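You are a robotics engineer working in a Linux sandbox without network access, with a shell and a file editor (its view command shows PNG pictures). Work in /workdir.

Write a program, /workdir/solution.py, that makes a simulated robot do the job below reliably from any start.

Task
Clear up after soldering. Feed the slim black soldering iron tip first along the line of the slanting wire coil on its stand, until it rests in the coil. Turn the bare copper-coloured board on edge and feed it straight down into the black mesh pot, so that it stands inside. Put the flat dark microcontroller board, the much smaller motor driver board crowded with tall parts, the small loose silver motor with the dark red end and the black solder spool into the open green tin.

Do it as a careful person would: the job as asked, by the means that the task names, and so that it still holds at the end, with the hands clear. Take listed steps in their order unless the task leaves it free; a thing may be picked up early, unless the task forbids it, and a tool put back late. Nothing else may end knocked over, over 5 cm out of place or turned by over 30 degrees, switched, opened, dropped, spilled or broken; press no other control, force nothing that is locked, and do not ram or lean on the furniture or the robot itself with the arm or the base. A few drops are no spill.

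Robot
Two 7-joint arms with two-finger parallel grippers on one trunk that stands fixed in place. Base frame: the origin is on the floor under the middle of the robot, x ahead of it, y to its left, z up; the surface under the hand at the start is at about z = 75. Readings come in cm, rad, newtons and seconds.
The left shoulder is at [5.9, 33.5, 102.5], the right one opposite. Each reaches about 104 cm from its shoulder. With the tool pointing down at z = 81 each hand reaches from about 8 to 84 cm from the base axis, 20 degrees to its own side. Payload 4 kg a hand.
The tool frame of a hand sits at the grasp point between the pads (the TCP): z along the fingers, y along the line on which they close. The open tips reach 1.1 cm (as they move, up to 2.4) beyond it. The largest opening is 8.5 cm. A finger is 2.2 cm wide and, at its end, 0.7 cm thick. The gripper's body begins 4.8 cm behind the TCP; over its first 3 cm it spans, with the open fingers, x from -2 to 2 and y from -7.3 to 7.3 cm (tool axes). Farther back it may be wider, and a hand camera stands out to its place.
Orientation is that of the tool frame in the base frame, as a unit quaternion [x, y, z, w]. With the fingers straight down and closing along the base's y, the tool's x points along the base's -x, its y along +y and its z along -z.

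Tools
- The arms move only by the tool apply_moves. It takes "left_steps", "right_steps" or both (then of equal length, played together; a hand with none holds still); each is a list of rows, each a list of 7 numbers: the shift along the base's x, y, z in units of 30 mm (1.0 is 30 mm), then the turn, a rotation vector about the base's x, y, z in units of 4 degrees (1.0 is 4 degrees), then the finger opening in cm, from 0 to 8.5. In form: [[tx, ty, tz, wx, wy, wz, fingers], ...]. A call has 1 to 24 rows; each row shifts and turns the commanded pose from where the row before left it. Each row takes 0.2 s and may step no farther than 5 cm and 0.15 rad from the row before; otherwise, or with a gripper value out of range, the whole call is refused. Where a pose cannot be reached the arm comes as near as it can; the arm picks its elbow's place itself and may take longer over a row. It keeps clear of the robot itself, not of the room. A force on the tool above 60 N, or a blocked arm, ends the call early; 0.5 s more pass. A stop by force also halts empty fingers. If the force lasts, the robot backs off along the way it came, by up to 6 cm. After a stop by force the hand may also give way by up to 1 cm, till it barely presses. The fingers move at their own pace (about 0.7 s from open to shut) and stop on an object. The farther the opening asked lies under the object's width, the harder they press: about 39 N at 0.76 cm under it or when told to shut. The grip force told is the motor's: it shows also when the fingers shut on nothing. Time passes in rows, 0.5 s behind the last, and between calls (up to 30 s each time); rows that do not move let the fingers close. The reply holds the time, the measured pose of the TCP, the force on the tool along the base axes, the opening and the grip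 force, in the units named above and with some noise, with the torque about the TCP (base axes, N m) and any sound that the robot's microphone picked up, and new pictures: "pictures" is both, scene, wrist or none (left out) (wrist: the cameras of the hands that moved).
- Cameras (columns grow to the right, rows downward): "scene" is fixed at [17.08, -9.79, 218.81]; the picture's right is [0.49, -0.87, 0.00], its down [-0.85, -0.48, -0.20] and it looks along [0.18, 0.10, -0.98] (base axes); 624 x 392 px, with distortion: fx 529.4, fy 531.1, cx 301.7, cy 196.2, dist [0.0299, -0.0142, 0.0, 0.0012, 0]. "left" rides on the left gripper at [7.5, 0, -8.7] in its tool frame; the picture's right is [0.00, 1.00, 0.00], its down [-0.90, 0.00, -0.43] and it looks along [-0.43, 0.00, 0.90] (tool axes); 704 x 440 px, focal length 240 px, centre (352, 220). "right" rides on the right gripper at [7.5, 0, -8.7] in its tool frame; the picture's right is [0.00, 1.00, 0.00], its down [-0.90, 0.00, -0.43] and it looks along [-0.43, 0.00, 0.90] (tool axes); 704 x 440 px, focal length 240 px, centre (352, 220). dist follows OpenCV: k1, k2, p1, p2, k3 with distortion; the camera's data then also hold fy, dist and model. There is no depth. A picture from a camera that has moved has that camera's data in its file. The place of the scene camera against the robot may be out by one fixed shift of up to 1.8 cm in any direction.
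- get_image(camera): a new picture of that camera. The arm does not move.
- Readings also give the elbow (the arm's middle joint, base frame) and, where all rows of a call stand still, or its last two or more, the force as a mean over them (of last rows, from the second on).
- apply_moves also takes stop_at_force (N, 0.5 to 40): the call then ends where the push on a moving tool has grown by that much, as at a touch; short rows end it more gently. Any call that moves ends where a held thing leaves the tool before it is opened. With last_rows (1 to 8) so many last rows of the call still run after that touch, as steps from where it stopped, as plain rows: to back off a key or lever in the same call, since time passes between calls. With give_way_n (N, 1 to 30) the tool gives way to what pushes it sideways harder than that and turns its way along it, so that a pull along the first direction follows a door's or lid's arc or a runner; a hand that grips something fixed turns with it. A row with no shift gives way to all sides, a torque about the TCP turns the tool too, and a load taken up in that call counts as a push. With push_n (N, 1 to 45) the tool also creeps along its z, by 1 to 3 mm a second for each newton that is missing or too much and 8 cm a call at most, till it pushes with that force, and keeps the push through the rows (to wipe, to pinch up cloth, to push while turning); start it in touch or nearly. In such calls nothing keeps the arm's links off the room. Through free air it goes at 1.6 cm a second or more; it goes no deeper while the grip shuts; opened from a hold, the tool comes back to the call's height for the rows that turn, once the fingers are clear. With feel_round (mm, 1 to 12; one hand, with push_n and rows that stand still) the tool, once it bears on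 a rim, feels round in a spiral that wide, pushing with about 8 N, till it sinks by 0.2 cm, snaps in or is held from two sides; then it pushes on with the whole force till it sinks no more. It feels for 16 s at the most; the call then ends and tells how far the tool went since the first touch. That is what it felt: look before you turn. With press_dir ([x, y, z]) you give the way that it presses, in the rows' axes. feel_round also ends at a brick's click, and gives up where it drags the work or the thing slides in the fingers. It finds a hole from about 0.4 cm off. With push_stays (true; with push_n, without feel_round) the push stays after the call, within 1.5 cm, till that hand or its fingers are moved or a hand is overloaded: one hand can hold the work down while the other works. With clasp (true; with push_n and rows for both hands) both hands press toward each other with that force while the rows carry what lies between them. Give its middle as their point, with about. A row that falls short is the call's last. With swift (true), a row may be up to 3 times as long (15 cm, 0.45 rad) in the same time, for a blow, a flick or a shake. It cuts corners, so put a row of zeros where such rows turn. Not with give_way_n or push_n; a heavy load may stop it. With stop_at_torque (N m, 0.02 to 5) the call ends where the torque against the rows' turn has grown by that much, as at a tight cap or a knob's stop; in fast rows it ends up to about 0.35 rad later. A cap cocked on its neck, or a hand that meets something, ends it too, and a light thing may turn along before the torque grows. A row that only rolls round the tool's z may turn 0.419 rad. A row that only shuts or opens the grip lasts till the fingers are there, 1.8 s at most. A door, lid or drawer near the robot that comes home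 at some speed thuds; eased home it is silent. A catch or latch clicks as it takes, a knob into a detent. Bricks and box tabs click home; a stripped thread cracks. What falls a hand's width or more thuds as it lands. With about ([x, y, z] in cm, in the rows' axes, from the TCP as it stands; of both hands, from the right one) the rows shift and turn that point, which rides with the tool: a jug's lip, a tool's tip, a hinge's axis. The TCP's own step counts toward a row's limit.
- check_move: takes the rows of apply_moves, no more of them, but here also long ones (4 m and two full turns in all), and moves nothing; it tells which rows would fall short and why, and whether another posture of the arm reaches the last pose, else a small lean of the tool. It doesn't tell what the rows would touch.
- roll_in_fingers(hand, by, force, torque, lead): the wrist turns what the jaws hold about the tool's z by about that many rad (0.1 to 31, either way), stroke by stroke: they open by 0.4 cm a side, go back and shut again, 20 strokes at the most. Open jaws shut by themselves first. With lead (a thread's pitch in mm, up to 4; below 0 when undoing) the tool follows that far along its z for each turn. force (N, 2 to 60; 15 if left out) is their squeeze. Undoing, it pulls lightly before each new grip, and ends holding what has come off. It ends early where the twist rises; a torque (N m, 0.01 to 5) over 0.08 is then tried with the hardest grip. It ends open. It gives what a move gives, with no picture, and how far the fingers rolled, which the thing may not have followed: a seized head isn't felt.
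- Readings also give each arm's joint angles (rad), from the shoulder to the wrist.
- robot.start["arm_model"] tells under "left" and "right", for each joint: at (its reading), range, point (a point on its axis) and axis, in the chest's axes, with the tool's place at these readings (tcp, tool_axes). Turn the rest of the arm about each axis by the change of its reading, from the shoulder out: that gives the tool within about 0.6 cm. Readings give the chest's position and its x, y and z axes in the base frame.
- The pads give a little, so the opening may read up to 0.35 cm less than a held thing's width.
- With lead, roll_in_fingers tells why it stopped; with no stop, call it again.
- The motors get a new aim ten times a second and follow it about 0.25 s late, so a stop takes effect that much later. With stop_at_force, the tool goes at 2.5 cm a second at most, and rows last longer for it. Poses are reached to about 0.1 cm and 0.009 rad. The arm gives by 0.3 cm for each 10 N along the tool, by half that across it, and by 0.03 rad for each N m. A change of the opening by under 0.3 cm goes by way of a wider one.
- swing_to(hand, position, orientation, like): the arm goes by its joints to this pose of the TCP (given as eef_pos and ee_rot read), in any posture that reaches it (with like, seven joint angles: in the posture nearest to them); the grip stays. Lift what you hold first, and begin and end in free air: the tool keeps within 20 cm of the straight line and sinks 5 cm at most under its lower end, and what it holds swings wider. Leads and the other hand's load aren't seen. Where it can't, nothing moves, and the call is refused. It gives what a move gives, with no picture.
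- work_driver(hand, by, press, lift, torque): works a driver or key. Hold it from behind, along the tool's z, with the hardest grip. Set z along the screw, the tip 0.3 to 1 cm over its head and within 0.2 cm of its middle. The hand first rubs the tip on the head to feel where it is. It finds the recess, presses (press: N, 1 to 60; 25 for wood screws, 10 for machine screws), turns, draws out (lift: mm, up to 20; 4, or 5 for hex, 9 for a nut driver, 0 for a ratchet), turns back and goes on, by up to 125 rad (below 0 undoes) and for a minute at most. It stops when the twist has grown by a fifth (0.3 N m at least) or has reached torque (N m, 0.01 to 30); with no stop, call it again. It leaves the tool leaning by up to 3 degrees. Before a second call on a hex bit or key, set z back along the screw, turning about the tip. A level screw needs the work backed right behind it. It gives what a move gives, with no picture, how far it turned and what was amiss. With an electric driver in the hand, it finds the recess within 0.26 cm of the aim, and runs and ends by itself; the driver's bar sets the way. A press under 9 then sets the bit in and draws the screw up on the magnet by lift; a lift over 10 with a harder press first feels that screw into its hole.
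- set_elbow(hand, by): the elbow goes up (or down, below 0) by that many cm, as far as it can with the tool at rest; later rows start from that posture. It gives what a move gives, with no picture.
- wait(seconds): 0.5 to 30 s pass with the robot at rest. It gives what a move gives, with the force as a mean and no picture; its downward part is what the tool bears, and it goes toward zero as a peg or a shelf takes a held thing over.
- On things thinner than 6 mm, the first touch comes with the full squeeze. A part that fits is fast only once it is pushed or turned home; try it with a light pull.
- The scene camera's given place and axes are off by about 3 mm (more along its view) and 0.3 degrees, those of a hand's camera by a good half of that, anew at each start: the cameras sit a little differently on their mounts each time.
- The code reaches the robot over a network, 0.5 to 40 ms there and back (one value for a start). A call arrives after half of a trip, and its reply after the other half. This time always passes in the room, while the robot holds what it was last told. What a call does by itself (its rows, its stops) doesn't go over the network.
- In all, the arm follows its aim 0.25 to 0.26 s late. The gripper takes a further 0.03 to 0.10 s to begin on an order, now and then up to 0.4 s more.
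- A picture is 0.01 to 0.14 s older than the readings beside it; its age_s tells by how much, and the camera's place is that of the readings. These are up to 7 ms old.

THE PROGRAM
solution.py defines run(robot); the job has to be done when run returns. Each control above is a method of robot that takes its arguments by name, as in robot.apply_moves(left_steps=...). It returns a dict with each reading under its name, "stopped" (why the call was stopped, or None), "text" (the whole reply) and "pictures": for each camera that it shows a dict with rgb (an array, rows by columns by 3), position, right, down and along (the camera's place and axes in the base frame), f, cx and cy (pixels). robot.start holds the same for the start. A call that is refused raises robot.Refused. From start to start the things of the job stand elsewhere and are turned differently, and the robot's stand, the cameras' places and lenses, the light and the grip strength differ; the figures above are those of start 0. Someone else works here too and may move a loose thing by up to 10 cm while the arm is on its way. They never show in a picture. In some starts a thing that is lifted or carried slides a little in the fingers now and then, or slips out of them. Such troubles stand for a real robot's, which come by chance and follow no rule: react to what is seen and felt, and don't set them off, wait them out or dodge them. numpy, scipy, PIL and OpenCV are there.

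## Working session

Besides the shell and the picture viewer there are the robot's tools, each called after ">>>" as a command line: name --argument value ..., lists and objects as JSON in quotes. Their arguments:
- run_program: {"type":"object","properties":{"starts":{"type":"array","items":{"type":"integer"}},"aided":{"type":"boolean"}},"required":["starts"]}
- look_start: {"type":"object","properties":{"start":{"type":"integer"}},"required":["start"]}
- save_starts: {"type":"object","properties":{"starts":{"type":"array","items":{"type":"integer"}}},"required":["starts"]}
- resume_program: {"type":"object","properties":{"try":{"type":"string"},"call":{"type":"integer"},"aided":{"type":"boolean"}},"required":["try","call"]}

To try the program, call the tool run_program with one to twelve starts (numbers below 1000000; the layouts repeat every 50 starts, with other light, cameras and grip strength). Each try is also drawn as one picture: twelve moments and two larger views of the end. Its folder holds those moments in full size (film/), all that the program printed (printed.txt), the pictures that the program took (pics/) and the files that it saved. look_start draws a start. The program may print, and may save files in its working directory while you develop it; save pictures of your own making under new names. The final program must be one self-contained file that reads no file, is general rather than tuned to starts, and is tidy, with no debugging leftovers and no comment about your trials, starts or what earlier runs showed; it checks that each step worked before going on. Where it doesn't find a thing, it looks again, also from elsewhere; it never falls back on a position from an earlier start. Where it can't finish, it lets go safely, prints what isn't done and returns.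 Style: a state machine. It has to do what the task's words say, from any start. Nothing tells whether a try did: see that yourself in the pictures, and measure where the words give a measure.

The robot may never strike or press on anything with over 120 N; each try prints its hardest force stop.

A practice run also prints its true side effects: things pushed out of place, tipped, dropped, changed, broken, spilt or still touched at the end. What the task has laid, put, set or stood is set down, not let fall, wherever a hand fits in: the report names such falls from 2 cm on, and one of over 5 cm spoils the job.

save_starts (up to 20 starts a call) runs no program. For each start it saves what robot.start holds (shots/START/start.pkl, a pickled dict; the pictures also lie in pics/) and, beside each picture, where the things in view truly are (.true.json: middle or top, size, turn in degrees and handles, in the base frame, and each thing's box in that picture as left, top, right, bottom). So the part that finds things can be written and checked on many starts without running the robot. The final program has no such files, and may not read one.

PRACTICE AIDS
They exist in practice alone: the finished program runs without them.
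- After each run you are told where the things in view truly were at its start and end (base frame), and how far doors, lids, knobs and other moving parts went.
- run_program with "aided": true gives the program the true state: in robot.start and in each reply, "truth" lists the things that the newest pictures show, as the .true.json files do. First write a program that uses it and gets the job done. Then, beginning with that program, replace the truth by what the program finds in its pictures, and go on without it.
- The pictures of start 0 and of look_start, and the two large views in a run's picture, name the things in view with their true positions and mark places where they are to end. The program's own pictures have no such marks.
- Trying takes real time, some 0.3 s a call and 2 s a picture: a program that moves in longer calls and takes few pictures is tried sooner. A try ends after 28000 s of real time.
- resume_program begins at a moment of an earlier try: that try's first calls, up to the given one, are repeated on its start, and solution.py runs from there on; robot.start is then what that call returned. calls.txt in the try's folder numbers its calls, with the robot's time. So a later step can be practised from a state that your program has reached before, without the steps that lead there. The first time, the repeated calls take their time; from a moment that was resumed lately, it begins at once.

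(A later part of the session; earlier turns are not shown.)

```bash
cd /workdir; cat src/f_job.py | head -420
```

```text
# ---------------------------------------------------------------- the job

STEPS = ('iron', 'board', *PARTS)
GOALS = {'iron': 'stand', 'board': 'pot', **dict.fromkeys(PARTS, 'tin')}
TRIES = 9                                       # setbacks after which a step is given up
OVERLAP = 1.2                                   # how far the pads reach over the board's faces
SURVEY_ROWS = ((45, 116, 12, (49, 38, 27, 16, 5)),          # camera x, z, pitch and the stops in y
               (56, 116, 14, (0.5, 10.5, 21.5, 32.5, 43.5, 53)),
               (64, 119, 22, (49, 38, 27, 16, 5)))


class Job:
    """The state machine: each state is a method that does its part and returns the next state."""

    def __init__(self, robot):
        readings = dict(robot.start)
        self.robot = robot
        self.hands = self.left, self.right = Hand(robot, 'left', readings), Hand(robot, 'right', readings)
        self.world = World()
        self.done = set()
        self.setbacks = dict.fromkeys(('survey', *STEPS), 0)
        self.step = 'survey'                    # the step that is under way
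        self.subject = None                     # the thing that is being moved for it
        self.hand = self.left                   # the hand that moves it
        self.roll = 0.0                         # of the left hand about the coil's line
        self.lost = None                        # where a thing was when it left the fingers
        self.set_aside = set()
        self.blind_spots = []                   # poses from which a thing didn't show although it was there
        self.reviews = 0

    def run(self, state=None):
        state = state or self.survey
        while state:
            try:
                state = state()
            except (Trouble, self.robot.Refused) as trouble:
                print(f'{self.step}: {trouble}')
                self.setbacks[self.step] += 1
                if isinstance(trouble, Dropped):
                    self.lost = trouble.match
                state = self.recover if self.setbacks[self.step] < TRIES + 4 else self.finish

    # ------------------------------------------------------------ moving and looking

    def other(self, hand):
        return self.right if hand is self.left else self.left

    def reach(self, hand, goal):
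        """Goes to a goal if there is a clear way to it; tells whether there was."""
        route = self.world.route(hand, goal, self.other(hand))
        if route:
            hand.move(*route)
        return bool(route)

    def travel(self, hand, goal):
        self.first_reached(hand, [goal])

    def first_reached(self, hand, options, goal_of=lambda option: option):
        """Goes to the goal of the first option to which there is a clear way, and returns that option."""
        if hand.winding > (1.35 if hand.load else 1):
            self.unwind(hand)
        barred = []
        for option in options:
            goal = goal_of(option)
            if not any(goal.resembles(other, 4.5) for other in barred):
                if self.reach(hand, goal):
                    return option
                barred.append(goal)
                if len(barred) == 6:
                    break
        if hand.winding > 1:
            self.unwind(hand)
        raise NoWay(f'no clear way for the {hand.side} hand')

    def unwind(self, hand):
        """Brings the arm back into its usual posture, high above everything."""
        here = hand.pose
        high = perch(here.p[1])
        goals = high, Pose(high.p, pointing_down(hand.azimuth(here))), here.shifted((high.p[2] - here.p[2]) * UP)
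        if any(self.reach(hand, goal) for goal in goals):
            hand.swing(high)

    def park(self, hand):
        if hand.pose.gap(hand.home)[0] > 2:
            self.travel(hand, hand.home)

    def begin(self, hand):
        """Gives the bench to one hand."""
        self.park(self.other(hand))
        self.hand = hand

    def nearer_hand(self, point):
        return self.left if point[1] > -12 else self.right

    def look_at(self, hand, point, distance, azimuth):
        self.first_reached(hand, self.world.look_poses(hand, point, distance, azimuth))
        return hand.look()

    def inspect(self, hand, match, azimuths=()):
        """Close pictures of the place where a thing should be."""
        rise, distance = {'tin': (2, 25), 'pot': (9.8, 18), 'iron': (0, 22)}.get(match.model.name, (1, 20))
        point = np.array([*match.pose.p[:2], BENCH + rise])
        return [self.look_at(hand, point, distance, azimuth) for azimuth in [*azimuths] or [hand.azimuth(hand.pose)]]

    def scan(self, hand, stops):
        """Pictures from high above, where nothing is in the way."""
        views = []
        for x, y, z, pitch in stops:
            R = pointing_down(0, pitch)
            pose = Pose(np.array([x, y, z], float) - R @ CAMERA.p, R)
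            if views:
                hand.move(pose)
            else:
                self.travel(hand, pose)
            views.append(hand.look())
        return views

    def scan_bench(self):
        views = {}
        for hand in self.hands:
            self.begin(hand)
            views[hand] = self.scan(hand, [(x, y * hand.sign, z, pitch) for x, z, pitch, ys in SURVEY_ROWS for y in ys])
        return views

    def verify(self, name, candidates, hand=None):
        """Goes through the likely places of a thing, and looks closely at each until it is found."""
        for candidate in candidates:
            looker = hand or self.nearer_hand(candidate.pose.p)
            self.begin(looker)
            if any(self.world.look_poses(looker, candidate.pose.p, 20, 0)):
                match = self.world.spot(name, self.inspect(looker, candidate, (-35, 35)), candidate.pose.p, 3)
                if match and match.sure:
                    self.world.things[name] = match
                    return True
        return False

    def seek(self, name, around, hand):
        """Looks for a thing that isn't where it was: round that place, then over the whole bench."""
        x, y = np.clip(around[0], 48, 62), np.clip(around[1] * hand.sign, -4, 42) * hand.sign
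        self.begin(hand)
        views = self.scan(hand, [(x - 4, y - 8, 116, 12), (x - 4, y + 8, 116, 12), (x + 2, y, 117, 20)])
        area = (*np.maximum(around[:2] - 25, WORK_AREA[:2]), *np.minimum(around[:2] + 25, WORK_AREA[2:]))
        if not self.verify(name, self.world.candidates(name, Evidence(views, area, 6), 4), hand if hand.load else None):
            self.seek_everywhere(name)

    def seek_everywhere(self, name):
        if any(hand.load for hand in self.hands):
            raise Trouble(f'the {name} is not where it was')
        evidence = Evidence(sum(self.scan_bench().values(), []), WORK_AREA, 6)
        if not self.verify(name, self.world.candidates(name, evidence, 4)):
            self.setbacks[self.step] += 2
            raise Trouble(f'the {name} is not to be found')

    def sighted(self, name, views):
        """Finds a thing again in new pictures; tells how far it is from where it was thought to be, or None."""
        known = self.world.things[name]
        for radius in (2.5, 14):
            match = self.world.spot(name, views, known.pose.p, radius)
            if match and match.odds >= (0.85 if match.model is known.model and match.pose.gap(known.pose)[0] < 0.5 else 1):
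                return self.world.update(match)
        return None

    def follow(self, hand, name, views):
        """Like sighted, but looks from elsewhere if the thing doesn't show in these pictures."""
        moved = self.sighted(name, views) if views else None
        if moved is None:
            self.withdraw(hand, 4)
            moved = self.sighted(name, self.inspect(hand, self.world.things[name], hand.azimuth(hand.pose) * 0.6 + np.array([-30, 30])))
        if moved is None:
            self.seek(name, self.world.things[name].pose.p, hand)
            self.begin(hand)
        return np.inf if moved is None else moved

    def stays(self, hand, name):
        """Whether a thing is still where it was. If it doesn't seem so from here, it is looked at from elsewhere."""
        things = self.world.things
        here, view, known = hand.pose, hand.look(), things[name]
        moved = self.sighted(name, [view]) if unit(view.pose.p - known.pose.p)[2] > 0.67 else None
        if moved is not None and moved < 0.8:
            return True
        if things[name].pose.gap(known.pose)[0] < 2.0:
            things[name] = known
            if any(here.resembles(pose, 7) for pose in self.blind_spots):
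                return True
        self.follow(hand, name, [])
        if things[name].offset(known) < 0.8:
            self.blind_spots.append(here)
        return False

    def locate(self, hand, name, azimuths=()):
        """Looks closely at a thing until it is found where it was expected."""
        for _ in range(4):
            if self.follow(hand, name, self.inspect(hand, self.world.things[name], azimuths)) < 1.5:
                return
        raise Trouble(f'the {name} is not to be pinned down')

    def in_place(self, name, view):
        """Whether a thing still shows where it was, if only in part."""
        match = self.world.things[name]
        again = refined(match, [view], 12, stiffness=0.4)
        turned = np.radians(wrap(again.pose.yaw - match.pose.yaw)) * match.model.radius
        return again.sure and np.hypot(again.pose.gap(match.pose)[0], turned) < 0.55

    def coil_shift(self, view):
        """How far the coil stands from where it is thought to be, or None if it doesn't show there."""
        coil, board = coil_pose(self.world.things['stand'].pose, 1.69, -2.42, 0), self.world.things.get('board')
        if board and view.pose.local(board.pose.p)[2] > 6:                  # its copper would pass for the coil's brass
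            view.hide(view.past_fingers, board.pose.apply(corners(bounds(board.model))), 4)
        sight = Sight(view, coil.p)
        shift, score = sight.shift(COIL_MARKS, sight.facing(coil))
        return shift if score > 0.3 and abs(shift @ coil.R[:, 1]) < 0.7 and np.linalg.norm(shift) < 1.15 else None

    def iron_rests(self):
        """Looks whether the iron's handle stands out of the coil."""
        self.begin(self.left)
        for azimuth in (10, -40, 60):
            views = self.inspect(self.left, self.world.things['stand'], [azimuth])
            match = self.world.spot('stand', views, self.world.things['stand'].pose.p, 12)
            if match and match.sure:
                self.world.update(match)
            seated = self.world.seated_iron()
            sight = Sight(views[0], seated.pose.p)
            if sight.shift(HANDLE_MARKS, sight.facing(seated.pose))[1] > 0.45:
                self.world.things['iron'] = seated
                return True
        return False

    def board_lean(self):
        """Looks into the pot; tells how far the board leans in it, or None if it isn't there."""
        self.begin(self.right)
        views = self.inspect(self.right, self.world.things['pot'], (-50, 10, 60))
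        self.follow(self.right, 'pot', views)
        pot = self.world.things['pot'].pose
        sights = [Sight(view, pot.p + 4 * UP) for view in views]

        def score(v):
            return np.mean([sight.score(SHADED_BOARD_MARKS, leaning_board(pot, 20 * v[0], v[1])) for sight in sights])

        best, top = climb(score, np.array(max(itertools.product(np.arange(0, 18, 0.75), np.arange(-2.7, 2.7, 0.6)), key=score)), 0.2)
        return float(np.degrees(np.arccos(leaning_board(pot, 20 * best[0], best[1]).R[2, 1]))) if top > 0.2 else None

    def lie_in_tin(self, hand, names):
        """Looks into the tin; tells which of these things show in it."""
        self.begin(hand)
        views = self.inspect(hand, self.world.things['tin'])
        before = self.world.things['tin'].pose
        if self.follow(hand, 'tin', views) > 1.5:
            moved = self.world.things['tin'].pose @ before.inverse()
            self.world.things |= {name: replace(self.world.things[name], pose=moved @ self.world.things[name].pose) for name in names}
            views = self.inspect(hand, self.world.things['tin'])
        shown = set()
        for name in names:
            place = self.world.things[name].pose.p
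            match = self.world.spot(name, views, place, 3.5)
            if match and match.sure and self.world.in_tin(match.pose.p):
                self.world.update(match)
                shown.add(name)
            elif self.world.covered(place, views):
                shown.add(name)
        return shown

    # ------------------------------------------------------------ picking up and setting down

    def approach(self, hand, name, options):
        """Brings the hand just before a thing, for the best of the grasps that `options` yields; returns that grasp."""
        def hover(grasp):
            hand.aim = grasp.opening
            return (self.world.things[name].pose @ grasp.tool).back(HOVER)

        self.begin(hand)
        for _ in range(5):
            grasp = self.first_reached(hand, options(), hover)
            if not self.stays(hand, name):
                continue
            tool = self.world.things[name].pose @ grasp.tool
            if not hand.can_follow([tool]):
                self.world.failed += [(hand, tool)] * 4
                continue
            hand.move(tool.back(4.5))
            if self.stays(hand, name):
                return grasp
        raise Trouble(f'the {name} does not stay put')

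    def pick(self, hand, name, options):
        """Takes a thing and lifts it."""
        grasp = self.approach(hand, name, options)
        match = self.world.things[name]
        tool = match.pose @ grasp.tool
        self.world.failed.append((hand, tool))
        hand.settle(tool.back(4.5))
        blocked = hand.creep(tool.back(0.7), step=0.5, guard=3.0)
        if not blocked:
            hand.settle(tool.back(0.7))
            hand.creep(tool.back(-2 * grasp.press), step=0.1, guard=2.0)
        if blocked or hand.pose.p[2] > tool.p[2] + 0.45:
            raise Trouble(f'the fingers met something beside the {name}')
        if grasp.press:
            hand.glide(hand.pose.shifted(-grasp.press * UP))
        hand.fingers(grasp.width - grasp.slack - 0.8)
        if abs(hand.width - grasp.width + 0.05) > grasp.slack:
            hand.fingers(grasp.opening)
            raise Trouble(f'the fingers missed the {name}')
        self.world.failed.pop()
        tool = hand.pose
        held = tool @ grasp.tool.inverse()
        offset = match.pose.p - held.p
        held = standing(*(held.p + offset - tool.R[:, 1] * (offset @ tool.R[:, 1]))[:2], held.yaw, match.pose.p[2])
        hand.load, hand.aim = Load(match.model, tool.inverse() @ held, hand.width), 0.0
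        del self.world.things[name]
        height = (HIGH if self.world.in_tin(match.pose.p) else LOW) - BENCH
        hand.glide(self.world.lift(self.world.obstacles(), tool, hand.load, height), step=1.0)

    def set_down(self, hand, place):
        """Lowers the load onto a place from above it, lets go and draws back; tells whether the way down was free."""
        load = hand.load
        tool = place @ load.pose.inverse()
        above = tool.shifted((hand.pose.p[2] - tool.p[2]) * UP)
        hand.settle(above)
        if not hand.creep(tool.shifted(1.0 * UP), step=0.5, guard=2.5):
            hand.creep(tool.shifted((BENCH - 0.6 - place.p[2]) * UP), step=0.15, guard=2.0)
        if hand.pose.p[2] > tool.p[2] + 1.5:
            hand.glide(above)
            return False
        hand.let_go(RELEASE)
        self.world.things[load.model.name] = Match(load.model, place, 1.0)
        self.withdraw(hand, HOVER)
        return True

    def withdraw(self, hand, distance):
        """Takes the hand out from among the things, along the fingers or straight up."""
        obstacles, tool = self.world.obstacles(), hand.pose
        ways = [-tool.R[:, 2], UP]
        rooms = [sum(min(obstacles.room(tool.shifted(way * d), hand.width, hand.load), 1) for d in np.linspace(0.5, distance, 10))
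                 - 5 * np.isinf(hand.strain(tool.shifted(way * distance))) for way in ways]
        hand.glide(tool.shifted(ways[int(rooms[1] > rooms[0] + 0.3)] * distance), step=1.5)

    @staticmethod
    def above(hand, place, height):
        return (place @ hand.load.pose.inverse()).shifted((height - place.p[2]) * UP)

    def go_above(self, hand, places):
        """Brings the load over the first of these places on the bench that can be reached, and returns that place."""
        self.begin(hand)
        return self.first_reached(hand, places, lambda place: self.above(hand, place, LOW))

    def lower_and_leave(self, hand):
        """Lowers the load just as it is held until it bears on something, and lets go of it."""
        hand.creep(hand.pose.shifted((BENCH - 0.5 - lowest_point(hand.pose, hand.width, hand.load)) * UP), step=0.3, guard=2.0)
        self.lost = Match(hand.load.model, hand.pose @ hand.load.pose, 0.0)
        hand.let_go(1.2)
        self.withdraw(hand, HOVER)

    # ------------------------------------------------------------ ways to do each step

    def ways(self, name, hands):
        """The ways to take a thing on to its goal, as (cost, (hand, grasp)), the best first."""
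        world, match, judged = self.world, self.world.things[name], {}

        def onward(way):
            hand, grasp = way
            load = load_of(match, grasp)
            if name == 'iron':
                return min(world.feed_cost(hand, load, roll) for roll in (0, 15, -15))
            if name == 'board':
                return 0.0
            kind = hand.side, round(grasp.width, 1), *np.round(grasp.tool.R[2], 2)
            if kind not in judged:
                judged[kind] = next(world.tin_places(hand, load), None)
            return max(judged[kind][0] - 2.0, 0.0) if judged[kind] else np.inf

        hands = [hand for hand in hands if name in PARTS or hand is self.left]
        return cheapest_first(itertools.islice(world.picks(hands, match, world.obstacles(without=[name])), 60), onward)

    def take(self, hand, name):
        self.pick(hand, name, lambda: (grasp for _, (_, grasp) in self.ways(name, [hand])))

    def handy(self, match):
        """Whether the left hand takes a thing from this place with ease."""
        return next(self.world.picks([self.left], match, self.world.obstacles(without=[match.model.name])), (np.inf,))[0] < 1.5

    def handy_places(self, hand, load, near):
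        places = itertools.islice(self.world.bench_places(hand, load, near), 100)
        return (place for place in places if self.handy(Match(load.model, place, 1.0)))

    def aside_ways(self, name, hands):
        """The ways to take a thing to a handy place, as (hand, grasp), the best first."""
        match = self.world.things[name]
        picks = itertools.islice(self.world.picks(hands, match, self.world.obstacles(without=[name]), makeshift=True), 5)
        return (way for _, way in picks if any(self.handy_places(way[0], load_of(match, way[1]), match.pose.p)))

    def in_the_way(self, match):
        """The neighbours without which a thing could be taken, the nearest first."""
        gaps = {name: other.pose.gap(match.pose)[0] for name, other in self.world.things.items() if name in STEPS and name not in self.done}
        near = [name for name in sorted(gaps, key=gaps.get) if gaps[name] < 13]
        helps = any(self.world.picks(self.hands, match, self.world.obstacles(without=near), makeshift=True))
        return [name for name in near if helps and name != match.model.name]

    def shut_in_by_iron(self):
        """A thing that could hardly be taken once the iron's handle stands out over it."""
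        for name in STEPS[1:]:
            match = self.world.things.get(name)
            if match and name not in self.set_aside | self.done and match.pose.gap(self.world.things['stand'].pose)[0] < 16:
                later = self.world.obstacles(without=STEPS, extra=[self.world.seated_iron()])
                costs = [next(self.world.picks(self.hands, match, obstacles, makeshift=True), (np.inf,))[0]
                         for obstacles in (self.world.obstacles(without=[name]), later)]
                if costs[1] > max(costs[0] + 1.5, 3.0):
                    return name
        return None

    def calibrate(self, hand, point):
        self.begin(hand)
        views = [self.look_at(hand, point, distance, azimuth - 20 * hand.sign)
                 for distance, azimuth in ((27, -70), (20, -20), (27, 30), (20, 90))]
        mount, matched = calibrate(views, point)
        if matched > 30:
            hand.mount = mount

    # ------------------------------------------------------------ states
```

```bash
cd /workdir; sed -n 420,720p src/f_job.py
```

```text
    # ------------------------------------------------------------ states

    def survey(self):
        """Finds the things and the clutter round them, and how the cameras sit."""
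        for hand in self.hands:
            hand.aim = 0.3
            hand.untwist(110)
            hand.swing(perch(hand.home.p[1]))
        views = self.scan_bench()
        for hand in self.hands:
            hand.bench_colour = bench_colour(views[hand])
            for view in views[hand]:
                view.correct(hand.mount, hand.bench_colour)
        everything = sum(views.values(), [])
        self.world = World()
        self.world.survey(everything)
        for hand, name in ((self.right, 'board'), (self.left, 'stand')):
            if name in self.world.things:
                self.calibrate(hand, self.world.things[name].pose.p)
                for view in views[hand]:
                    view.correct(hand.mount, hand.bench_colour)
        evidence = Evidence(everything, WORK_AREA, 6)
        for name in THINGS:
            match = self.world.things.get(name)
            if match:
                match = self.world.things[name] = refined(match, everything, 6, thorough=True)
                if match.sure or self.verify(name, [match]):
                    continue
            if not self.verify(name, self.world.candidates(name, evidence, 4)):
                self.world.things.pop(name, None)
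        return self.choose

    def choose(self):
        """Takes up the first step that is still open, or what has to be moved for it."""
        things, self.blind_spots = self.world.things, []
        waiting = [s for s in STEPS if s not in self.done and self.setbacks[s] < TRIES]
        if not waiting:
            return self.review
        self.step = self.subject = waiting[0]
        for name in (self.step, GOALS[self.step]):
            if name not in things:
                self.seek_everywhere(name)
        if self.step == 'iron':
            self.subject = self.shut_in_by_iron()
            if self.subject:
                return self.move_aside
        match = things[self.step]
        way = next(self.ways(self.step, self.hands), None)
        if way and (way[0] < 6 + self.setbacks[self.step] or self.step in self.set_aside or self.handy(match)):
            self.subject, self.hand = self.step, way[1][0]
            return {'iron': self.take_iron, 'board': self.take_board}.get(self.step, self.take_part)
        if self.step in PARTS and self.world.in_tin(match.pose.p):
            self.done.add(self.step)
            return self.choose
        for name in (self.step, *self.in_the_way(match)):
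            if name not in self.set_aside and any(self.aside_ways(name, self.hands)):
                self.subject = name
                return self.move_aside
        self.set_aside.clear()
        self.world.failed.clear()
        self.begin(self.nearer_hand(match.pose.p))
        self.locate(self.hand, self.step, (-50, 10, 70))
        raise Trouble('no grasp has room')

    def move_aside(self):
        """Puts a thing on a bare place of the bench, to clear the way or to pass it across."""
        name = self.subject
        self.set_aside.add(name)
        hand = next(self.aside_ways(name, self.hands), (None,))[0]
        if hand:
            self.pick(hand, name, lambda: (grasp for _, grasp in self.aside_ways(name, [hand])))
            place = self.go_above(hand, self.handy_places(hand, hand.load, (hand.pose @ hand.load.pose).p))
            if not self.set_down(hand, place):
                self.world.free_spots = self.world.free_spots[np.hypot(*(self.world.free_spots - place.p[:2]).T) > 4]
                raise Trouble(f'the {name} met something on its way down')
            self.locate(hand, name)
        return self.choose

    def take_iron(self):
        self.begin(self.left)
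        self.locate(self.left, 'stand', (-60, 0, 60))
        self.take(self.left, 'iron')
        return self.aim_iron

    def aim_iron(self):
        """Brings the tip before the coil's mouth, and makes sure that both are where they are thought to be."""
        hand, confirmed = self.left, False
        for _ in range(4):
            stand = self.world.things['stand']
            rolls = by_cost((self.world.feed_cost(hand, hand.load, roll), roll) for roll in (0, 15, -15, 30, -30))

            def tool(roll, back=1.5):
                iron = coil_pose(stand.pose, *BEFORE_COIL, roll=roll)
                return iron.shifted(-back * iron.R[:, 0]) @ hand.load.pose.inverse()

            self.roll = self.first_reached(hand, (roll for _, roll in rolls), tool)
            hand.creep(tool(self.roll, 0), step=0.4, guard=3.0)
            shift = self.coil_shift(hand.look())
            if shift is not None:
                across = stand.pose.R[:, 1]
                self.world.things['stand'] = replace(stand, pose=stand.pose.shifted(across * (shift @ across)))
            if shift is not None or confirmed:
                return self.feed_iron
            hand.glide(tool(self.roll))
            self.locate(hand, 'stand', (45, 110))
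            confirmed = stand.pose.resembles(self.world.things['stand'].pose, 0.7)
        raise Trouble('the stand does not stay put')

    def feed_iron(self):
        """Feeds the iron into the coil, which its handle fills closely.

        Held a little flatter than the coil, the tip draws the light stand into line and the lower side of the
        shoulder enters first. Then the iron is straightened and goes down to its seat.
        """
        hand, stand = self.left, self.world.things['stand']

        def go(*keys, side=0.0, step=0.3, guard=4.0):
            tools = [coil_pose(stand.pose, *key, side, self.roll) @ hand.load.pose.inverse() for key in keys]
            return hand.creep(*tools, step=step, guard=guard)

        def where():
            """How far the shoulder is ahead of, beside and above the coil's mouth."""
            return (stand.pose.local((hand.pose @ hand.load.pose).apply(SHOULDER)) - COIL_MOUTH) * (-1, 1, 1)

        def draw_out(*keys):
            ahead, side, rise = where()
            go((ahead - 0.75 * max(0.4 - rise, 0), max(rise, 0.4), 2.2), side=side)
            go(*keys)

        entered = not go(BEFORE_COIL, (-1.4, 2.0, 2), (-0.85, 1.2, 9))
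        for side in (0, 0.15, -0.15, 0) if entered else ():
            go((0.55, 0.1, 9), (1.15, -0.8, 9), side=side, step=0.12, guard=3.0)
            ahead, _, rise = where()
            stopped = go((ahead - 0.07, rise + 0.1, 9), (ahead - 0.07, rise + 0.1, 2.2), (ahead + 0.75 * (rise + 3.2), -3.2, 2.2),
                         side=side, step=0.15, guard=3.0)
            ahead, side, rise = where()
            if rise < -1.7 and stopped:
                drift = stand.pose.R @ (SEATED[0] - ahead + 0.75 * (SEATED[1] - rise), side, 0)
                self.world.things['stand'] = replace(stand, pose=stand.pose.shifted(drift))
                return self.leave_iron
            if rise < -1.7:
                break
            draw_out((-2.25, 1.2, 9), (-0.85, 1.2, 9))
        ahead = where()[0] + 0.75 * where()[2]
        draw_out((ahead - 0.9, 1.2, 2.2), (ahead - 3.4, 4.5, 2.2))
        raise Trouble('the iron does not go into the coil')

    def leave_iron(self):
        hand = self.left
        hand.let_go(1.2)
        self.world.things['iron'] = self.world.seated_iron()
        hand.glide(hand.pose.back(7))
        if not self.iron_rests():
            raise Dropped(self.world.things.pop('iron'))
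        self.done.add('iron')
        return self.choose

    def take_board(self):
        self.take(self.left, 'board')
        return self.hand_over

    def hand_over(self):
        """Passes the board to the right hand, which takes it by its faces and so can stand it on edge."""
        left, right, model = self.left, self.right, self.left.load.model
        right.aim = 2.0
        self.first_reached(left, self.world.meetings(left, right, OVERLAP))
        board = left.pose @ left.load.pose
        taker = taking_pose(board, np.sign(board.R[2, 1]), OVERLAP)
        self.world.failed.append((right, taker))
        self.travel(right, taker.back(7))
        right.move(taker.back(3))
        right.settle(taker.back(3))
        if right.creep(taker, step=0.5, guard=3.0):
            raise Trouble('the right hand met the board')
        right.settle(taker)
        right.fingers(0)
        if right.width < SHUT:
            right.fingers(2.0)
            raise Trouble('the right hand missed the board')
        self.world.failed.pop()
        right.load = Load(model, right.pose.inverse() @ board, right.width)
        left.let_go(1.5)
        left.glide(left.pose.back(6), step=1.5)
        return self.feed_board

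    def feed_board(self):
        """Feeds the board down into the pot, and leaves it close to the wall, where it stands too steeply to slide."""
        hand = self.right
        self.begin(hand)
        for _ in range(4):
            way = self.first_reached(hand, self.world.pot_ways(hand), lambda w: pot_poses(self.world.things['pot'].pose, hand.load, *w)[0])
            if self.stays(hand, 'pot'):
                break
        else:
            raise Trouble('the pot does not stay put')
        over, inside, footed, tipped = pot_poses(self.world.things['pot'].pose, hand.load, *way)
        hand.settle(over.back(-0.5))
        if not hand.creep(inside, step=0.5, guard=2.0):
            hand.settle(inside)
            hand.creep(footed, footed.shifted(-2.0 * UP), step=0.15, guard=2.0)
        if hand.pose.p[2] > footed.p[2] + 0.6:
            hand.glide(Pose(over.p, hand.pose.R), step=0.8)
            raise Trouble('the board met something on its way into the pot')
        hand.let_go(0.64)
        hand.glide(tipped, step=0.25)
        hand.glide(tipped.back(1.2), step=0.3)
        hand.glide(tipped.back(2.5), tipped.back(2.5).shifted(5 * UP))
        return self.check_board

    def check_board(self):
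        lean = self.board_lean()
        if lean is None:
            raise Dropped(Match(model_of('board'), self.world.things['pot'].pose, 0.0))
        if lean < 35:
            self.done.add('board')
        else:
            print('The board has slid down in the pot, out of the reach of the fingers.')
            self.setbacks['board'] = TRIES
        return self.choose

    def take_part(self):
        self.take(self.hand, self.subject)
        return self.place_part

    def place_part(self):
        hand, confirmed = self.hand, False
        for caution in (0.4, 1.0, 2.5):
            tin = self.world.things['tin'].pose
            places = self.world.tin_places(hand, hand.load, caution)
            _, place = self.first_reached(hand, places, lambda found: self.above(hand, found[1], HIGH))
            if (confirmed or self.in_place('tin', hand.look())) and self.set_down(hand, place):
                return self.check_part
            self.locate(hand, 'tin')
            confirmed = tin.resembles(self.world.things['tin'].pose, 1.0)
        raise Trouble(f'the {self.subject} finds no way down into the tin')

    def check_part(self):
        if not self.lie_in_tin(self.hand, [self.subject]):
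            raise Dropped(self.world.things.pop(self.subject))
        self.done.add(self.subject)
        return self.choose

    def recover(self):
        """Draws the hands back and puts down what they hold, so that a step can begin anew."""
        for hand in sorted(self.hands, key=lambda hand: bool(hand.load)):
            if lowest_point(hand.pose, hand.width, hand.load) < LOW - 0.5 or not hand.load and hand.pose.p[2] < BENCH + 20:
                self.withdraw(hand, 6)
        if self.right.load and self.right.load.model.name == 'board' and self.right.load.width < 0.3:
            return self.feed_board
        for hand in self.hands:
            if hand.load:
                with contextlib.suppress(NoWay):
                    self.go_above(hand, self.world.bench_places(hand, hand.load, hand.pose.p))
                self.lower_and_leave(hand)
        return self.find_lost if self.lost else self.survey if self.step == 'survey' else self.choose

    def find_lost(self):
        """Looks for what has left the fingers, first in its goal if it was close to that."""
        name, place = self.lost.model.name, self.lost.pose.p
        goal = self.world.things.get(GOALS[name])
        self.lost = None
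        self.set_aside.discard(name)
        self.world.fallen.add(name)
        if goal and np.linalg.norm((goal.pose.p - place)[:2]) < 8:
            if name == 'iron' and self.iron_rests():
                self.done.add(name)
                return self.choose
            if name == 'board' and self.board_lean() is not None:
                return self.check_board
        self.seek(name, place, self.hand)
        return self.choose

    def review(self):
        """Looks once more at all that has been done, and takes up again what doesn't hold."""
        self.reviews += 1
        parts = [name for name in PARTS if name in self.done]
        undone = set(parts) - self.lie_in_tin(self.left, parts) if parts else set()
        if 'iron' in self.done and not self.iron_rests():
            undone.add('iron')
        for name in undone:
            self.done.remove(name)
            del self.world.things[name]
        return self.choose if undone and self.reviews < 3 else self.finish

    def finish(self):
        for hand in self.hands:
            try:
                if hand.load:
                    self.lower_and_leave(hand)
                self.park(hand)
            except (Trouble, self.robot.Refused) as trouble:
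                print(trouble)
        left_over = [step for step in STEPS if step not in self.done]
        print('Not done: ' + ', '.join(left_over) if left_over else 'All done.')


def run(robot):
    Job(robot).run()
```

```bash
cd /workdir; cat src/e_world.py
```

```text
# ---------------------------------------------------------------- what is known, and planning

PARTS = ('controller', 'driver', 'motor', 'spool')          # what goes into the tin
THINGS = ('tin', 'pot', 'stand', 'board', 'iron', 'motor', 'spool', 'controller', 'driver')     # the plainest first
HOVER = 10.0                                    # a grasp begins this far back along the fingers
LOW, HIGH = BENCH + 4.0, BENCH + 6.3            # a carried thing's underside over the bench, and over the tin
RELEASE = 0.6                                   # how far the fingers open to let a thing go
BEFORE_COIL = (-2.15, 3.05, 0.0)                # ahead, rise and tilt of the iron, see coil_pose
SEATED = (1.8, -2.4, 3.0)
SLOTS = {'controller': (-4.4, 0.6), 'driver': (0.8, 4.0), 'motor': (1.2, 3.4), 'spool': (5.3, 0.0)}     # on either side of the tin's long axis


def model_of(name):
    return next(model for model in MODELS if model.name == name)


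def crowding(room):
    """What it costs to pass something this closely."""
    return np.where(room < 0.1, np.inf, 2.5 * np.maximum(0.0, 1.3 - room) ** 2)


def trespass(points):
    """How far each set of points reaches into the end of the tin that is kept for the spool and the fingers round it."""
    return np.max(points[..., 0] - 2.4 - 0.6 * np.minimum(abs(points[..., 1]), 2.3), axis=-1, initial=0)


def coil_pose(stand, ahead, rise, tilt, side=0.0, roll=0.0):
    """The iron with its shoulder this far ahead of, above and beside the coil's mouth, and flatter than the coil by `tilt`."""
    top = turn(COIL_AXIS, roll) @ np.cross(COIL_AXIS, [0, 1, 0])
    R = turn([0, 1, 0], tilt) @ np.column_stack([-COIL_AXIS, np.cross(top, -COIL_AXIS), top])
    return stand @ Pose(COIL_MOUTH + (-ahead, side, rise) - R @ SHOULDER, R)


def leaning_board(pot, azimuth, foot):
    """The board in the pot with its foot this far off the middle, leaning on the wall on that side."""
    reach = np.sqrt(POT_RADIUS ** 2 - 2.5 ** 2)
    lean = np.arcsin((reach - np.clip(foot, -reach, reach)) / 6.6)
    up, across = heading(azimuth) * np.sin(lean) + UP * np.cos(lean), heading(azimuth + 90)
    middle = np.array([*pot.p[:2], POT_FLOOR]) + foot * heading(azimuth) + 3.3 * up
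    return Pose(middle, np.column_stack([across, up, np.cross(across, up)]))


def pot_poses(pot, load, azimuth, side):
    """The hand's way with the board: over the pot, down in it, the foot set off the middle, and the top tipped to the wall."""
    upright = pointing_down(azimuth)
    toward = side * upright[:, 1]
    foot = np.array([np.clip(load.pose.p[0], -0.4, 0.4), 0, load.pose.apply(corners(bounds(load.model)))[:, 2].max()])

    def hand(point, offset, z, lean):
        R = turn(np.cross(toward, UP), lean) @ upright
        return Pose(np.array([*pot.p[:2], z]) + offset * toward - R @ point, R)

    return (hand(foot, 0.2, POT_RIM + 1.5, 0), hand(foot, 0.2, POT_FLOOR + 2.5, 0), hand(foot, 1.0, POT_FLOOR + 0.8, 4.5),
            hand([0, 0, tip_reach(0.8)], 1.75, POT_FLOOR + 6.15, 13.5))


def way_stations(hand, start, goal):
    """Poses by which a way between two others may go."""
    top = max(start.p[2], goal.p[2])
    places = [start.p, goal.p, *((*end.p[:2], top + rise) for end in (start, goal) for rise in (0, 1, 3, 6, 10, 15)),
              *itertools.product((42, 52), hand.sign * np.array([8, 20, 34]), (top, top + 5, top + 11))]
    if hand.load:
        across = heading(bearing(goal.p - start.p) + 90)
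        shares = np.linspace(0, 1, min(int(start.gap(goal)[0] / 4), 7) + 2)
        for share, side in itertools.product(shares, (-8, -4, 0, 4, 8)):
            x, y, _ = start.p + share * (goal.p - start.p) + side * across
            places += [(x, y, z) for z in (start.p[2], top + 1, top + 5)]
    return [start.back(6), goal.back(6), *(Pose(place, R) for place in np.unique(places, axis=0) for R in (start.R, goal.R))]


def load_of(match, grasp):
    return Load(match.model, grasp.tool.inverse(), grasp.width)


class World:
    """Where the things are thought to be, and what the hands can do among them."""

    def __init__(self):
        self.things = {}                        # name -> Match
        self.clutter = np.zeros((0, 3))         # points on everything else that rises from the bench
        self.litter = np.zeros((0, 2))          # and on the outlines of all else that lies on it
        self.free_spots = np.zeros((0, 2))      # bare places on the bench
        self.front = WORK_AREA[0]               # x of the bench's front edge, as near as the things on it tell
        self.fallen = set()                     # names of the things that may have tumbled
        self.failed = []                        # (hand, tool pose) of grasps that came to nothing

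    def obstacles(self, without=(), extra=()):
        return Obstacles([m for name, m in self.things.items() if name not in without] + list(extra), self.clutter)

    def failures(self, hand, tool, within):
        return sum(other is hand and tool.resembles(pose, within) for other, pose in self.failed)

    def in_tin(self, point):
        tin = self.things.get('tin')
        return bool(tin) and bool(np.all(abs(tin.pose.local(point)[:2]) < np.array(tin.model.size[:2]) / 2 - 0.5))

    def floor_at(self, name, point):
        return TIN_FLOOR if name != 'tin' and self.in_tin(point) else BENCH

    def seated_iron(self):
        return Match(model_of('iron'), coil_pose(self.things['stand'].pose, *SEATED), 1.0)

    def unclaimed(self, name, xs, ys):
        """Tells the places at which no other thing stands that could be taken for a part."""
        points = np.column_stack([np.ravel(xs), np.ravel(ys), np.full(np.size(xs), TIN_FLOOR)])
        free = np.ones(len(points), bool)
        for other, match in self.things.items():
            if other != name and other in (*PARTS, 'stand', 'pot') and name in PARTS:
                free &= solid_distance(match.model, match.pose.local(points)) > 0.6
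        return free.reshape(np.shape(xs))

    def plausible(self, match):
        """Whether a match has its place to itself; a tumbled thing counts only where the bench was bare."""
        littered = match.model.tumbled and np.sum(np.hypot(*(self.litter - match.pose.p[:2]).T) < 2.5) >= 40
        return not littered and self.unclaimed(match.model.name, *match.pose.p[:2])

    def matches(self, name, evidence, floor, count, within=lambda xs, ys: True):
        """Matches for a thing in each of the resting positions that it may have."""
        for model in MODELS:
            if model.name == name and (name in self.fallen or not model.tumbled):
                yield from filter(self.plausible, evidence.search(model, floor, count, lambda *xy: self.unclaimed(name, *xy) & within(*xy)))

    def candidates(self, name, evidence, count):
        """The likely places of a thing, the likeliest first; clutter and the fringes of the work area are less likely."""
        def odds(match):
            return match.odds * min(1, match.seen / 0.8)

        def doubt(match):
            x, y, _ = match.pose.p
            cluttered = np.sum(np.linalg.norm(self.clutter - match.pose.p, axis=1) < 5) > 40
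            return 0.4 * max(ramp(x, 74, 88), ramp(abs(y), 58, 68), cluttered)

        likely = [match for match in self.matches(name, evidence, BENCH, count) if odds(match) > 0.5]
        return sorted(likely, key=lambda match: -odds(match) * (1 - doubt(match)))[:count]

    def spot(self, name, views, around, radius):
        """The best match for a thing within this radius."""
        if name != 'pot' and 'pot' in self.things:                          # its mesh would pass for all kinds of marks
            for view in views:
                view.hide(view.free, self.things['pot'].pose.apply(SURFACES[model_of('pot')]), 2)
        half = radius + model_of(name).radius + 1.5
        evidence = Evidence(views, (*(around[:2] - half), *(around[:2] + half)), 14 if radius < 5 else 8)
        rough = self.matches(name, evidence, self.floor_at(name, around), 1, lambda xs, ys: np.hypot(xs - around[0], ys - around[1]) < radius)
        found = [evidence.polish(m.model, *m.pose.p[:2], m.pose.yaw, self.floor_at(name, m.pose.p), thorough=True) for m in rough]
        found = [match for match in found if match.seen > 0.45 and self.plausible(match)]
        return max(found, key=lambda match: (match.sure and not match.model.tumbled, match.odds), default=None)

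    def covered(self, place, views):
        """Whether something lies on this place of the tin's floor."""
        evidence = Evidence(views, (*(place[:2] - 3), *(place[:2] + 3)), 8)
        plane, points = evidence.plane(TIN_FLOOR + 1), place[:2] + circle(0.8)
        return evidence.grid.sample(plane['green'], points).mean() < 0.6 * evidence.grid.sample(plane['seen'], points).mean()

    def update(self, match):
        """Takes a new sighting; tells how far the thing is from where it was thought to be."""
        old = self.things[match.model.name]
        if old.model is match.model:
            match = replace(match, pose=standing(*match.pose.p[:2], old.pose.yaw + match.turn_from(old), match.pose.p[2]))
        self.things[match.model.name] = match
        return match.offset(old)

    def survey(self, views):
        """Takes the likeliest place of each thing from pictures of the whole bench, and maps the rest."""
        cloud, evidence = stereo_points(views), Evidence(views, WORK_AREA, 6)
        for name in THINGS:
            self.things |= {name: match for match in self.candidates(name, evidence, 3)[:1]}
        if len(self.things) < 3:
            raise Trouble('the things of the job do not show on the bench')
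        self.map_clutter(cloud, evidence)

    def map_clutter(self, cloud, evidence):
        """Notes what else is on the bench, and where it is bare."""
        plane = evidence.plane(BENCH + 0.3)
        rows, cols = np.nonzero(np.hypot(plane['edge'], plane['edge45']) > 0.45)
        litter = np.column_stack([evidence.grid.xs[cols], evidence.grid.ys[rows], np.full(len(rows), BENCH)])
        for match in self.things.values():
            cloud = cloud[solid_distance(match.model, match.pose.local(cloud)) > 2.0]
            litter = litter[solid_distance(match.model, match.pose.local(litter)) > 2.0]
        hull = cv2.convexHull(np.array([m.pose.p[:2] for m in self.things.values()], np.float32))

        def inset(points):
            return np.array([cv2.pointPolygonTest(hull, point, True) for point in points[:, :2].tolist()])

        tree = cKDTree(cloud)
        bodies = connected_components(tree.sparse_distance_matrix(tree, 1.5, output_type='coo_matrix'))[1]
        solid = (tree.query_ball_point(cloud, 3.0, return_length=True) > 20) & (np.bincount(bodies)[bodies] > 120)
        aloft = (cloud[:, 2] > BENCH + 5) & (inset(cloud) < -12)
        propellers = [m.pose.apply(SURFACES[m.model]) for m in evidence.search(model_of('propeller'), count=2) if m.sure]
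        self.clutter = np.vstack([cloud[solid | aloft], *propellers])
        self.litter = litter[:, :2]
        self.front = hull[..., 0].min() - 3
        spots = np.mgrid[36.0:72:2, -30:45:2].reshape(2, -1).T
        bare = cKDTree(self.litter).query_ball_point(spots, 4.5, return_length=True) < 12
        self.free_spots = spots[bare & (inset(spots) > 1.0)]

    def brink(self, x, height=0.0):
        """The rough chance that a thing which slips out at this x, and this far above LOW, goes over the bench's front edge."""
        return np.exp(-np.maximum(x - self.front, 0) / (2 + 0.3 * height))

    def hazard(self, tool, load):
        """What each centimetre of a way counts for: a load should have neither far to fall nor the bench's edge under it."""
        if not load:
            return 1.0
        height = max(lowest_point(tool, load.width, load) - LOW, 0)
        return 1 + 0.5 * height + 40 * self.brink((tool @ load.pose).p[0], height)

    def route(self, hand, goal, other_hand):
        """Waypoints that bring the hand to the goal clear of everything, or None; a best-first search."""
        start, obstacles = hand.pose, Obstacles(self.things.values(), self.clutter, other_hand.body())
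        opening = hand.load.width if hand.load else max(hand.width, hand.aim)
        ends = [(pose, obstacles.room(pose, opening, hand.load) - 0.1) for pose in (start, goal)]
        floor = min(LOW, *(lowest_point(pose, opening, hand.load) for pose in (start, goal))) - 0.4

        def toll(poses):
            """What it costs on top to go through these poses; next to the ends, their own room has to do."""
            worst = 0.0
            for pose in poses:
                room = obstacles.room(pose, opening, hand.load)
                if room < 2.0 and room < min(had + 0.2 * (pose.gap(end) @ np.array([1, 0.15])) for end, had in ends):
                    worst = 80.0 if room > 0.9 else np.inf
                if np.isinf(worst) or lowest_point(pose, opening, hand.load) < floor:
                    return np.inf
            return worst

        nodes = [start, goal, *(pose for pose in way_stations(hand, start, goal) if np.isfinite(hand.strain(pose)))]
        places, axes = np.array([pose.p for pose in nodes]), np.array([pose.R.ravel() for pose in nodes])
        hazards = np.array([self.hazard(pose, hand.load) for pose in nodes])
        efforts = (np.hypot(cdist(places, places), 10 * cdist(axes, axes)) + 3) * (hazards + hazards[:, None]) / 2
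        rest = 1.3 * efforts[1] * (np.arange(len(nodes)) != 1)
        queue, settled, refusals = [(0.0, 0.0, [0], True)], set(), 0
        while queue and refusals < 8:
            _, cost, way, judged = heapq.heappop(queue)
            last = way[-1]
            if last in settled:
                continue
            if not judged:
                if np.isinf(toll([nodes[last]])):
                    settled.add(last)
                elif np.isfinite(extra := toll(hand.between(nodes[way[-2]], nodes[last], 1.2, 5))):
                    heapq.heappush(queue, (cost + extra + rest[last], cost + extra, way, True))
            elif last != 1:
                settled.add(last)
                for k, effort in enumerate(cost + efforts[last]):
                    heapq.heappush(queue, (effort + rest[k], effort, [*way, k], False))
            elif hand.can_follow([nodes[k] for k in way[1:]]):
                return [nodes[k] for k in way[1:]]
            else:
                refusals += 1
        return None

    def look_poses(self, hand, point, distance, azimuth):
        """Poses that put a point in the clear part of the picture, the best first."""
        obstacles, options = self.obstacles(), []
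        asides = (0.45, -0.45) if hand.load else (0,)
        for offset, pitch, extra, aside in itertools.product((0, 25, -25, 50, -50, 90, -90), (0, 15, -15, 30, 45), (0, 5, 12), asides):
            R = pointing_down(azimuth + offset, pitch)
            pose = Pose(point - R @ (CAMERA.p + (distance + extra) * unit([-0.16, aside, 1])), R)
            options.append((abs(offset) / 50 + abs(pitch) / 25 + extra / 6 + hand.strain(pose), pose))
        return (pose for _, pose in by_cost(options)
                if obstacles.room(pose, 8.5, hand.load) > 2.0 and lowest_point(pose, 0.0, hand.load) > HIGH - 0.1)

    @staticmethod
    def lift(obstacles, tool, load, height):
        """The roomier way to raise a thing by this much: straight up or along the fingers."""
        ways = [UP, tool.R[:, 2] / tool.R[2, 2]]
        rooms = [min(obstacles.room(tool.shifted(way * h), load.width, load) for h in np.linspace(1, height, 4)) for way in ways]
        return tool.shifted(ways[int(rooms[1] > rooms[0] + 0.2)] * height)

    def picks(self, hands, match, obstacles, makeshift=False):
        """The ways in which these hands can take a thing, as (cost, (hand, grasp)), the best first."""
        def strain(way):
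            hand, grasp = way
            tool = match.pose @ grasp.tool
            return hand.strain(tool) + hand.strain(tool.back(HOVER)) + (0.5 if hand.side == 'right' else 0) + self.failures(hand, tool, 4)

        def tightness(way):
            tool, opening = match.pose @ way[1].tool, way[1].opening
            cost = crowding(obstacles.room(tool.back(HOVER), opening) - 0.7)
            return cost + crowding(min(obstacles.room(tool.back(d), opening) for d in (0, 1.5, 3, 6)))

        ways = by_cost((grasp.cost, (hand, grasp)) for hand in hands for grasp in grasps_of(match.model) if makeshift or not grasp.makeshift)
        return cheapest_first(cheapest_first(ways, strain), tightness)

    @staticmethod
    def place_cost(hand, load, place, obstacles):
        """What it takes to lower a load straight down to this place and open the fingers."""
        tool = place @ load.pose.inverse()
        cost = hand.strain(tool) + hand.strain(tool.back(HOVER))
        if np.isinf(cost):
            return cost
        rooms = [obstacles.room(tool.shifted(h * UP), min(load.width + RELEASE, 8.5), load) for h in (0, 2, 4, 6)]
        return cost + 0.1 * crowding(min(rooms))

    def tin_places(self, hand, load, caution=0.4):
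        """The free places in the tin for a load, as (cost, pose), the best first; `caution` is the weight of room."""
        tin, obstacles = self.things['tin'].pose, self.obstacles(without=[load.model.name])
        grid, levels = Grid(-24, -22, 24, 22, 5), np.arange(0, 9, 0.25)
        gaps = obstacles.gaps(tin, grid, levels)
        spots = np.mgrid[-6.4:6.5:0.2, -4.4:4.5:0.2].reshape(2, -1).T
        detours = 0.35 * load.model.radius * np.hypot(*(np.array([spots[:, 0], abs(spots[:, 1])]).T - SLOTS[load.model.name]).T)
        spots, detours = spots[np.argsort(detours)], np.sort(detours)
        strides = np.array([1, grid.shape[1], grid.shape[0] * grid.shape[1]])
        starts = np.round((spots - grid.origin) * grid.per_cm).astype(int) @ strides[:2]
        bodies = SURFACES[load.model], load.pose.local(finger_points(round(min(load.width + RELEASE, 8.5), 1)))

        def rooms(body, chosen, skip=1):
            cells = np.floor(body * (grid.per_cm, grid.per_cm, 4) + (0.5, 0.5, 0)).astype(int)
            offsets = np.unique(cells[(cells[:, 2] >= 0) & (cells[:, 2] < len(levels))] @ strides)
            return gaps.ravel()[starts[chosen, None] + offsets[::skip]].min(axis=1)

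        for rise in (0, 1.5):                   # on the floor, or else with a finger or an edge over the flat controller
            options = []
            for yaw in range(0, 360, 15 if load.model.round else 45):
                lying = standing(0, 0, yaw, TIN_FLOOR - BENCH + rise)
                thing, fingers = map(lying.apply, bodies)
                open_spots = np.flatnonzero(rooms(np.vstack([thing, fingers]), np.arange(len(spots)), 12) > 0.1)[:600]
                tight = crowding(rooms(thing, open_spots) - 0.1) + 0.5 * crowding(rooms(fingers, open_spots))
                costs = detours[open_spots] + caution * tight + 3 * rise
                if load.model.name != 'spool':
                    costs += 3 * trespass(spots[open_spots, None] + thing[:, :2])
                options += [(costs[k], tin @ lying.shifted([*spots[open_spots[k]], 0])) for k in np.argsort(costs)[:3]]
            yield from cheapest_first(by_cost(options), lambda place: self.place_cost(hand, load, place, obstacles))

    def bench_places(self, hand, load, near):
        """Bare places on the bench for a load, well away from the other things, the best first."""
        name = load.model.name
        obstacles = self.obstacles(without=[name], extra=[self.seated_iron()] if name != 'iron' and 'stand' in self.things else [])
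        gaps = cKDTree(obstacles.points[obstacles.points[:, 2] < BENCH + 14, :2]).query(self.free_spots)[0]
        gaps = gaps - np.hypot(*load.model.size[:2]) / 2
        ranks = np.linalg.norm(self.free_spots - near[:2], axis=1) / 10 + np.maximum(4 - gaps, 0) + 8 * self.brink(self.free_spots[:, 0])
        for k in np.argsort(ranks):
            if gaps[k] > -1.5:
                places = [standing(*self.free_spots[k], yaw) for yaw in range(0, 360, 30)]
                turns = by_cost((hand.pose.gap(place @ load.pose.inverse())[1] / 180, place) for place in places)
                options = cheapest_first(turns, lambda place: 3 * self.place_cost(hand, load, place, obstacles))
                yield from (place for cost, place in itertools.islice(options, 6) if cost < 3.5)

    def feed_cost(self, hand, load, roll):
        """What it takes to feed the iron into the coil, with the hand rolled about the coil's line."""
        obstacles, stand = self.obstacles(without=['iron', 'stand']), self.things['stand'].pose
        tools = [coil_pose(stand, *key, roll=roll) @ load.pose.inverse()
                 for key in ((2.6, -2.4, 2), (1.1, -0.4, 9), (-0.9, 1.2, 9), (-2.9, 4.1, 0))]
        room = min(obstacles.room(tool, 2.4, load) for tool in [*tools, tools[0].back(4)])
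        return abs(roll) / 25 + crowding(room) + sum(hand.strain(tool) for tool in tools) / 2

    def meetings(self, giver, taker, overlap):
        """Poses in which the giving hand can hold the board out to the other: low and far from the bench's edge first."""
        obstacles, options = self.obstacles(), []
        for spot, z, swing in itertools.product(self.free_spots[::2], BENCH + np.array([6.5, 9, 12, 16]), (0, 20, -20)):
            give, take = hand_over_poses(np.array([*spot, z]), swing, giver.load, overlap)
            strain = giver.strain(give) + giver.strain(give.back(6)) + taker.strain(take) + taker.strain(take.back(7))
            risk = (z - BENCH) / 3 + 15 * self.brink(spot[0], z - LOW) + self.failures(taker, take, 7)
            options.append((risk + strain + abs(swing) / 40 + give.gap(giver.pose)[0] / 30, (give, take)))
        return (give for _, (give, take) in by_cost(options)
                if lowest_point(give, 6.5, giver.load) > BENCH + 1.5
                and min(obstacles.room(give.back(d), 6.5, giver.load) for d in (0, 6)) > 2.5
                and min(obstacles.room(take.back(d), 2.0) for d in (0, 7)) > 2.5)

    def pot_ways(self, hand):
        """The ways to stand the board in the pot, as (azimuth, side), the best first."""
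        obstacles, options = self.obstacles(without=['pot']), []
        for way in itertools.product(range(-120, 151, 15), (1, -1)):
            poses = pot_poses(self.things['pot'].pose, hand.load, *way)
            room = min(obstacles.room(pose, 0.8) for pose in poses)
            options.append((abs(way[0]) / 90 + sum(map(hand.strain, poses)) / 2 + float(crowding(room - 0.5)), way))
        return (way for _, way in by_cost(options))


def hand_over_poses(centre, swing, load, overlap):
    """Both hands' poses with the board between them, its free end raised toward the right."""
    board = load.pose
    end = -np.sign(board.R[:, 1] @ -UP)         # the end that points away from the giving hand's wrist
    toward = turn(UP, swing) @ np.array([0, -np.cos(np.radians(40)), np.sin(np.radians(40))])
    across = unit(np.cross(end * toward, UP))
    R = np.column_stack([across, end * toward, np.cross(across, end * toward)])
    giver = Pose(centre, R) @ board.inverse()
    return giver, taking_pose(giver @ board, end, overlap)


def taking_pose(board, end, overlap):
    """The pose that takes one end of the board by its faces."""
    z = -end * board.R[:, 1]
    x = board.R[:, 0] * np.sign(board.R[0, 0])
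    return Pose(board.apply([0, 0, 0.08]) - z * (3.3 - overlap + tip_reach(0.16)), np.column_stack([x, np.cross(z, x), z]))
```

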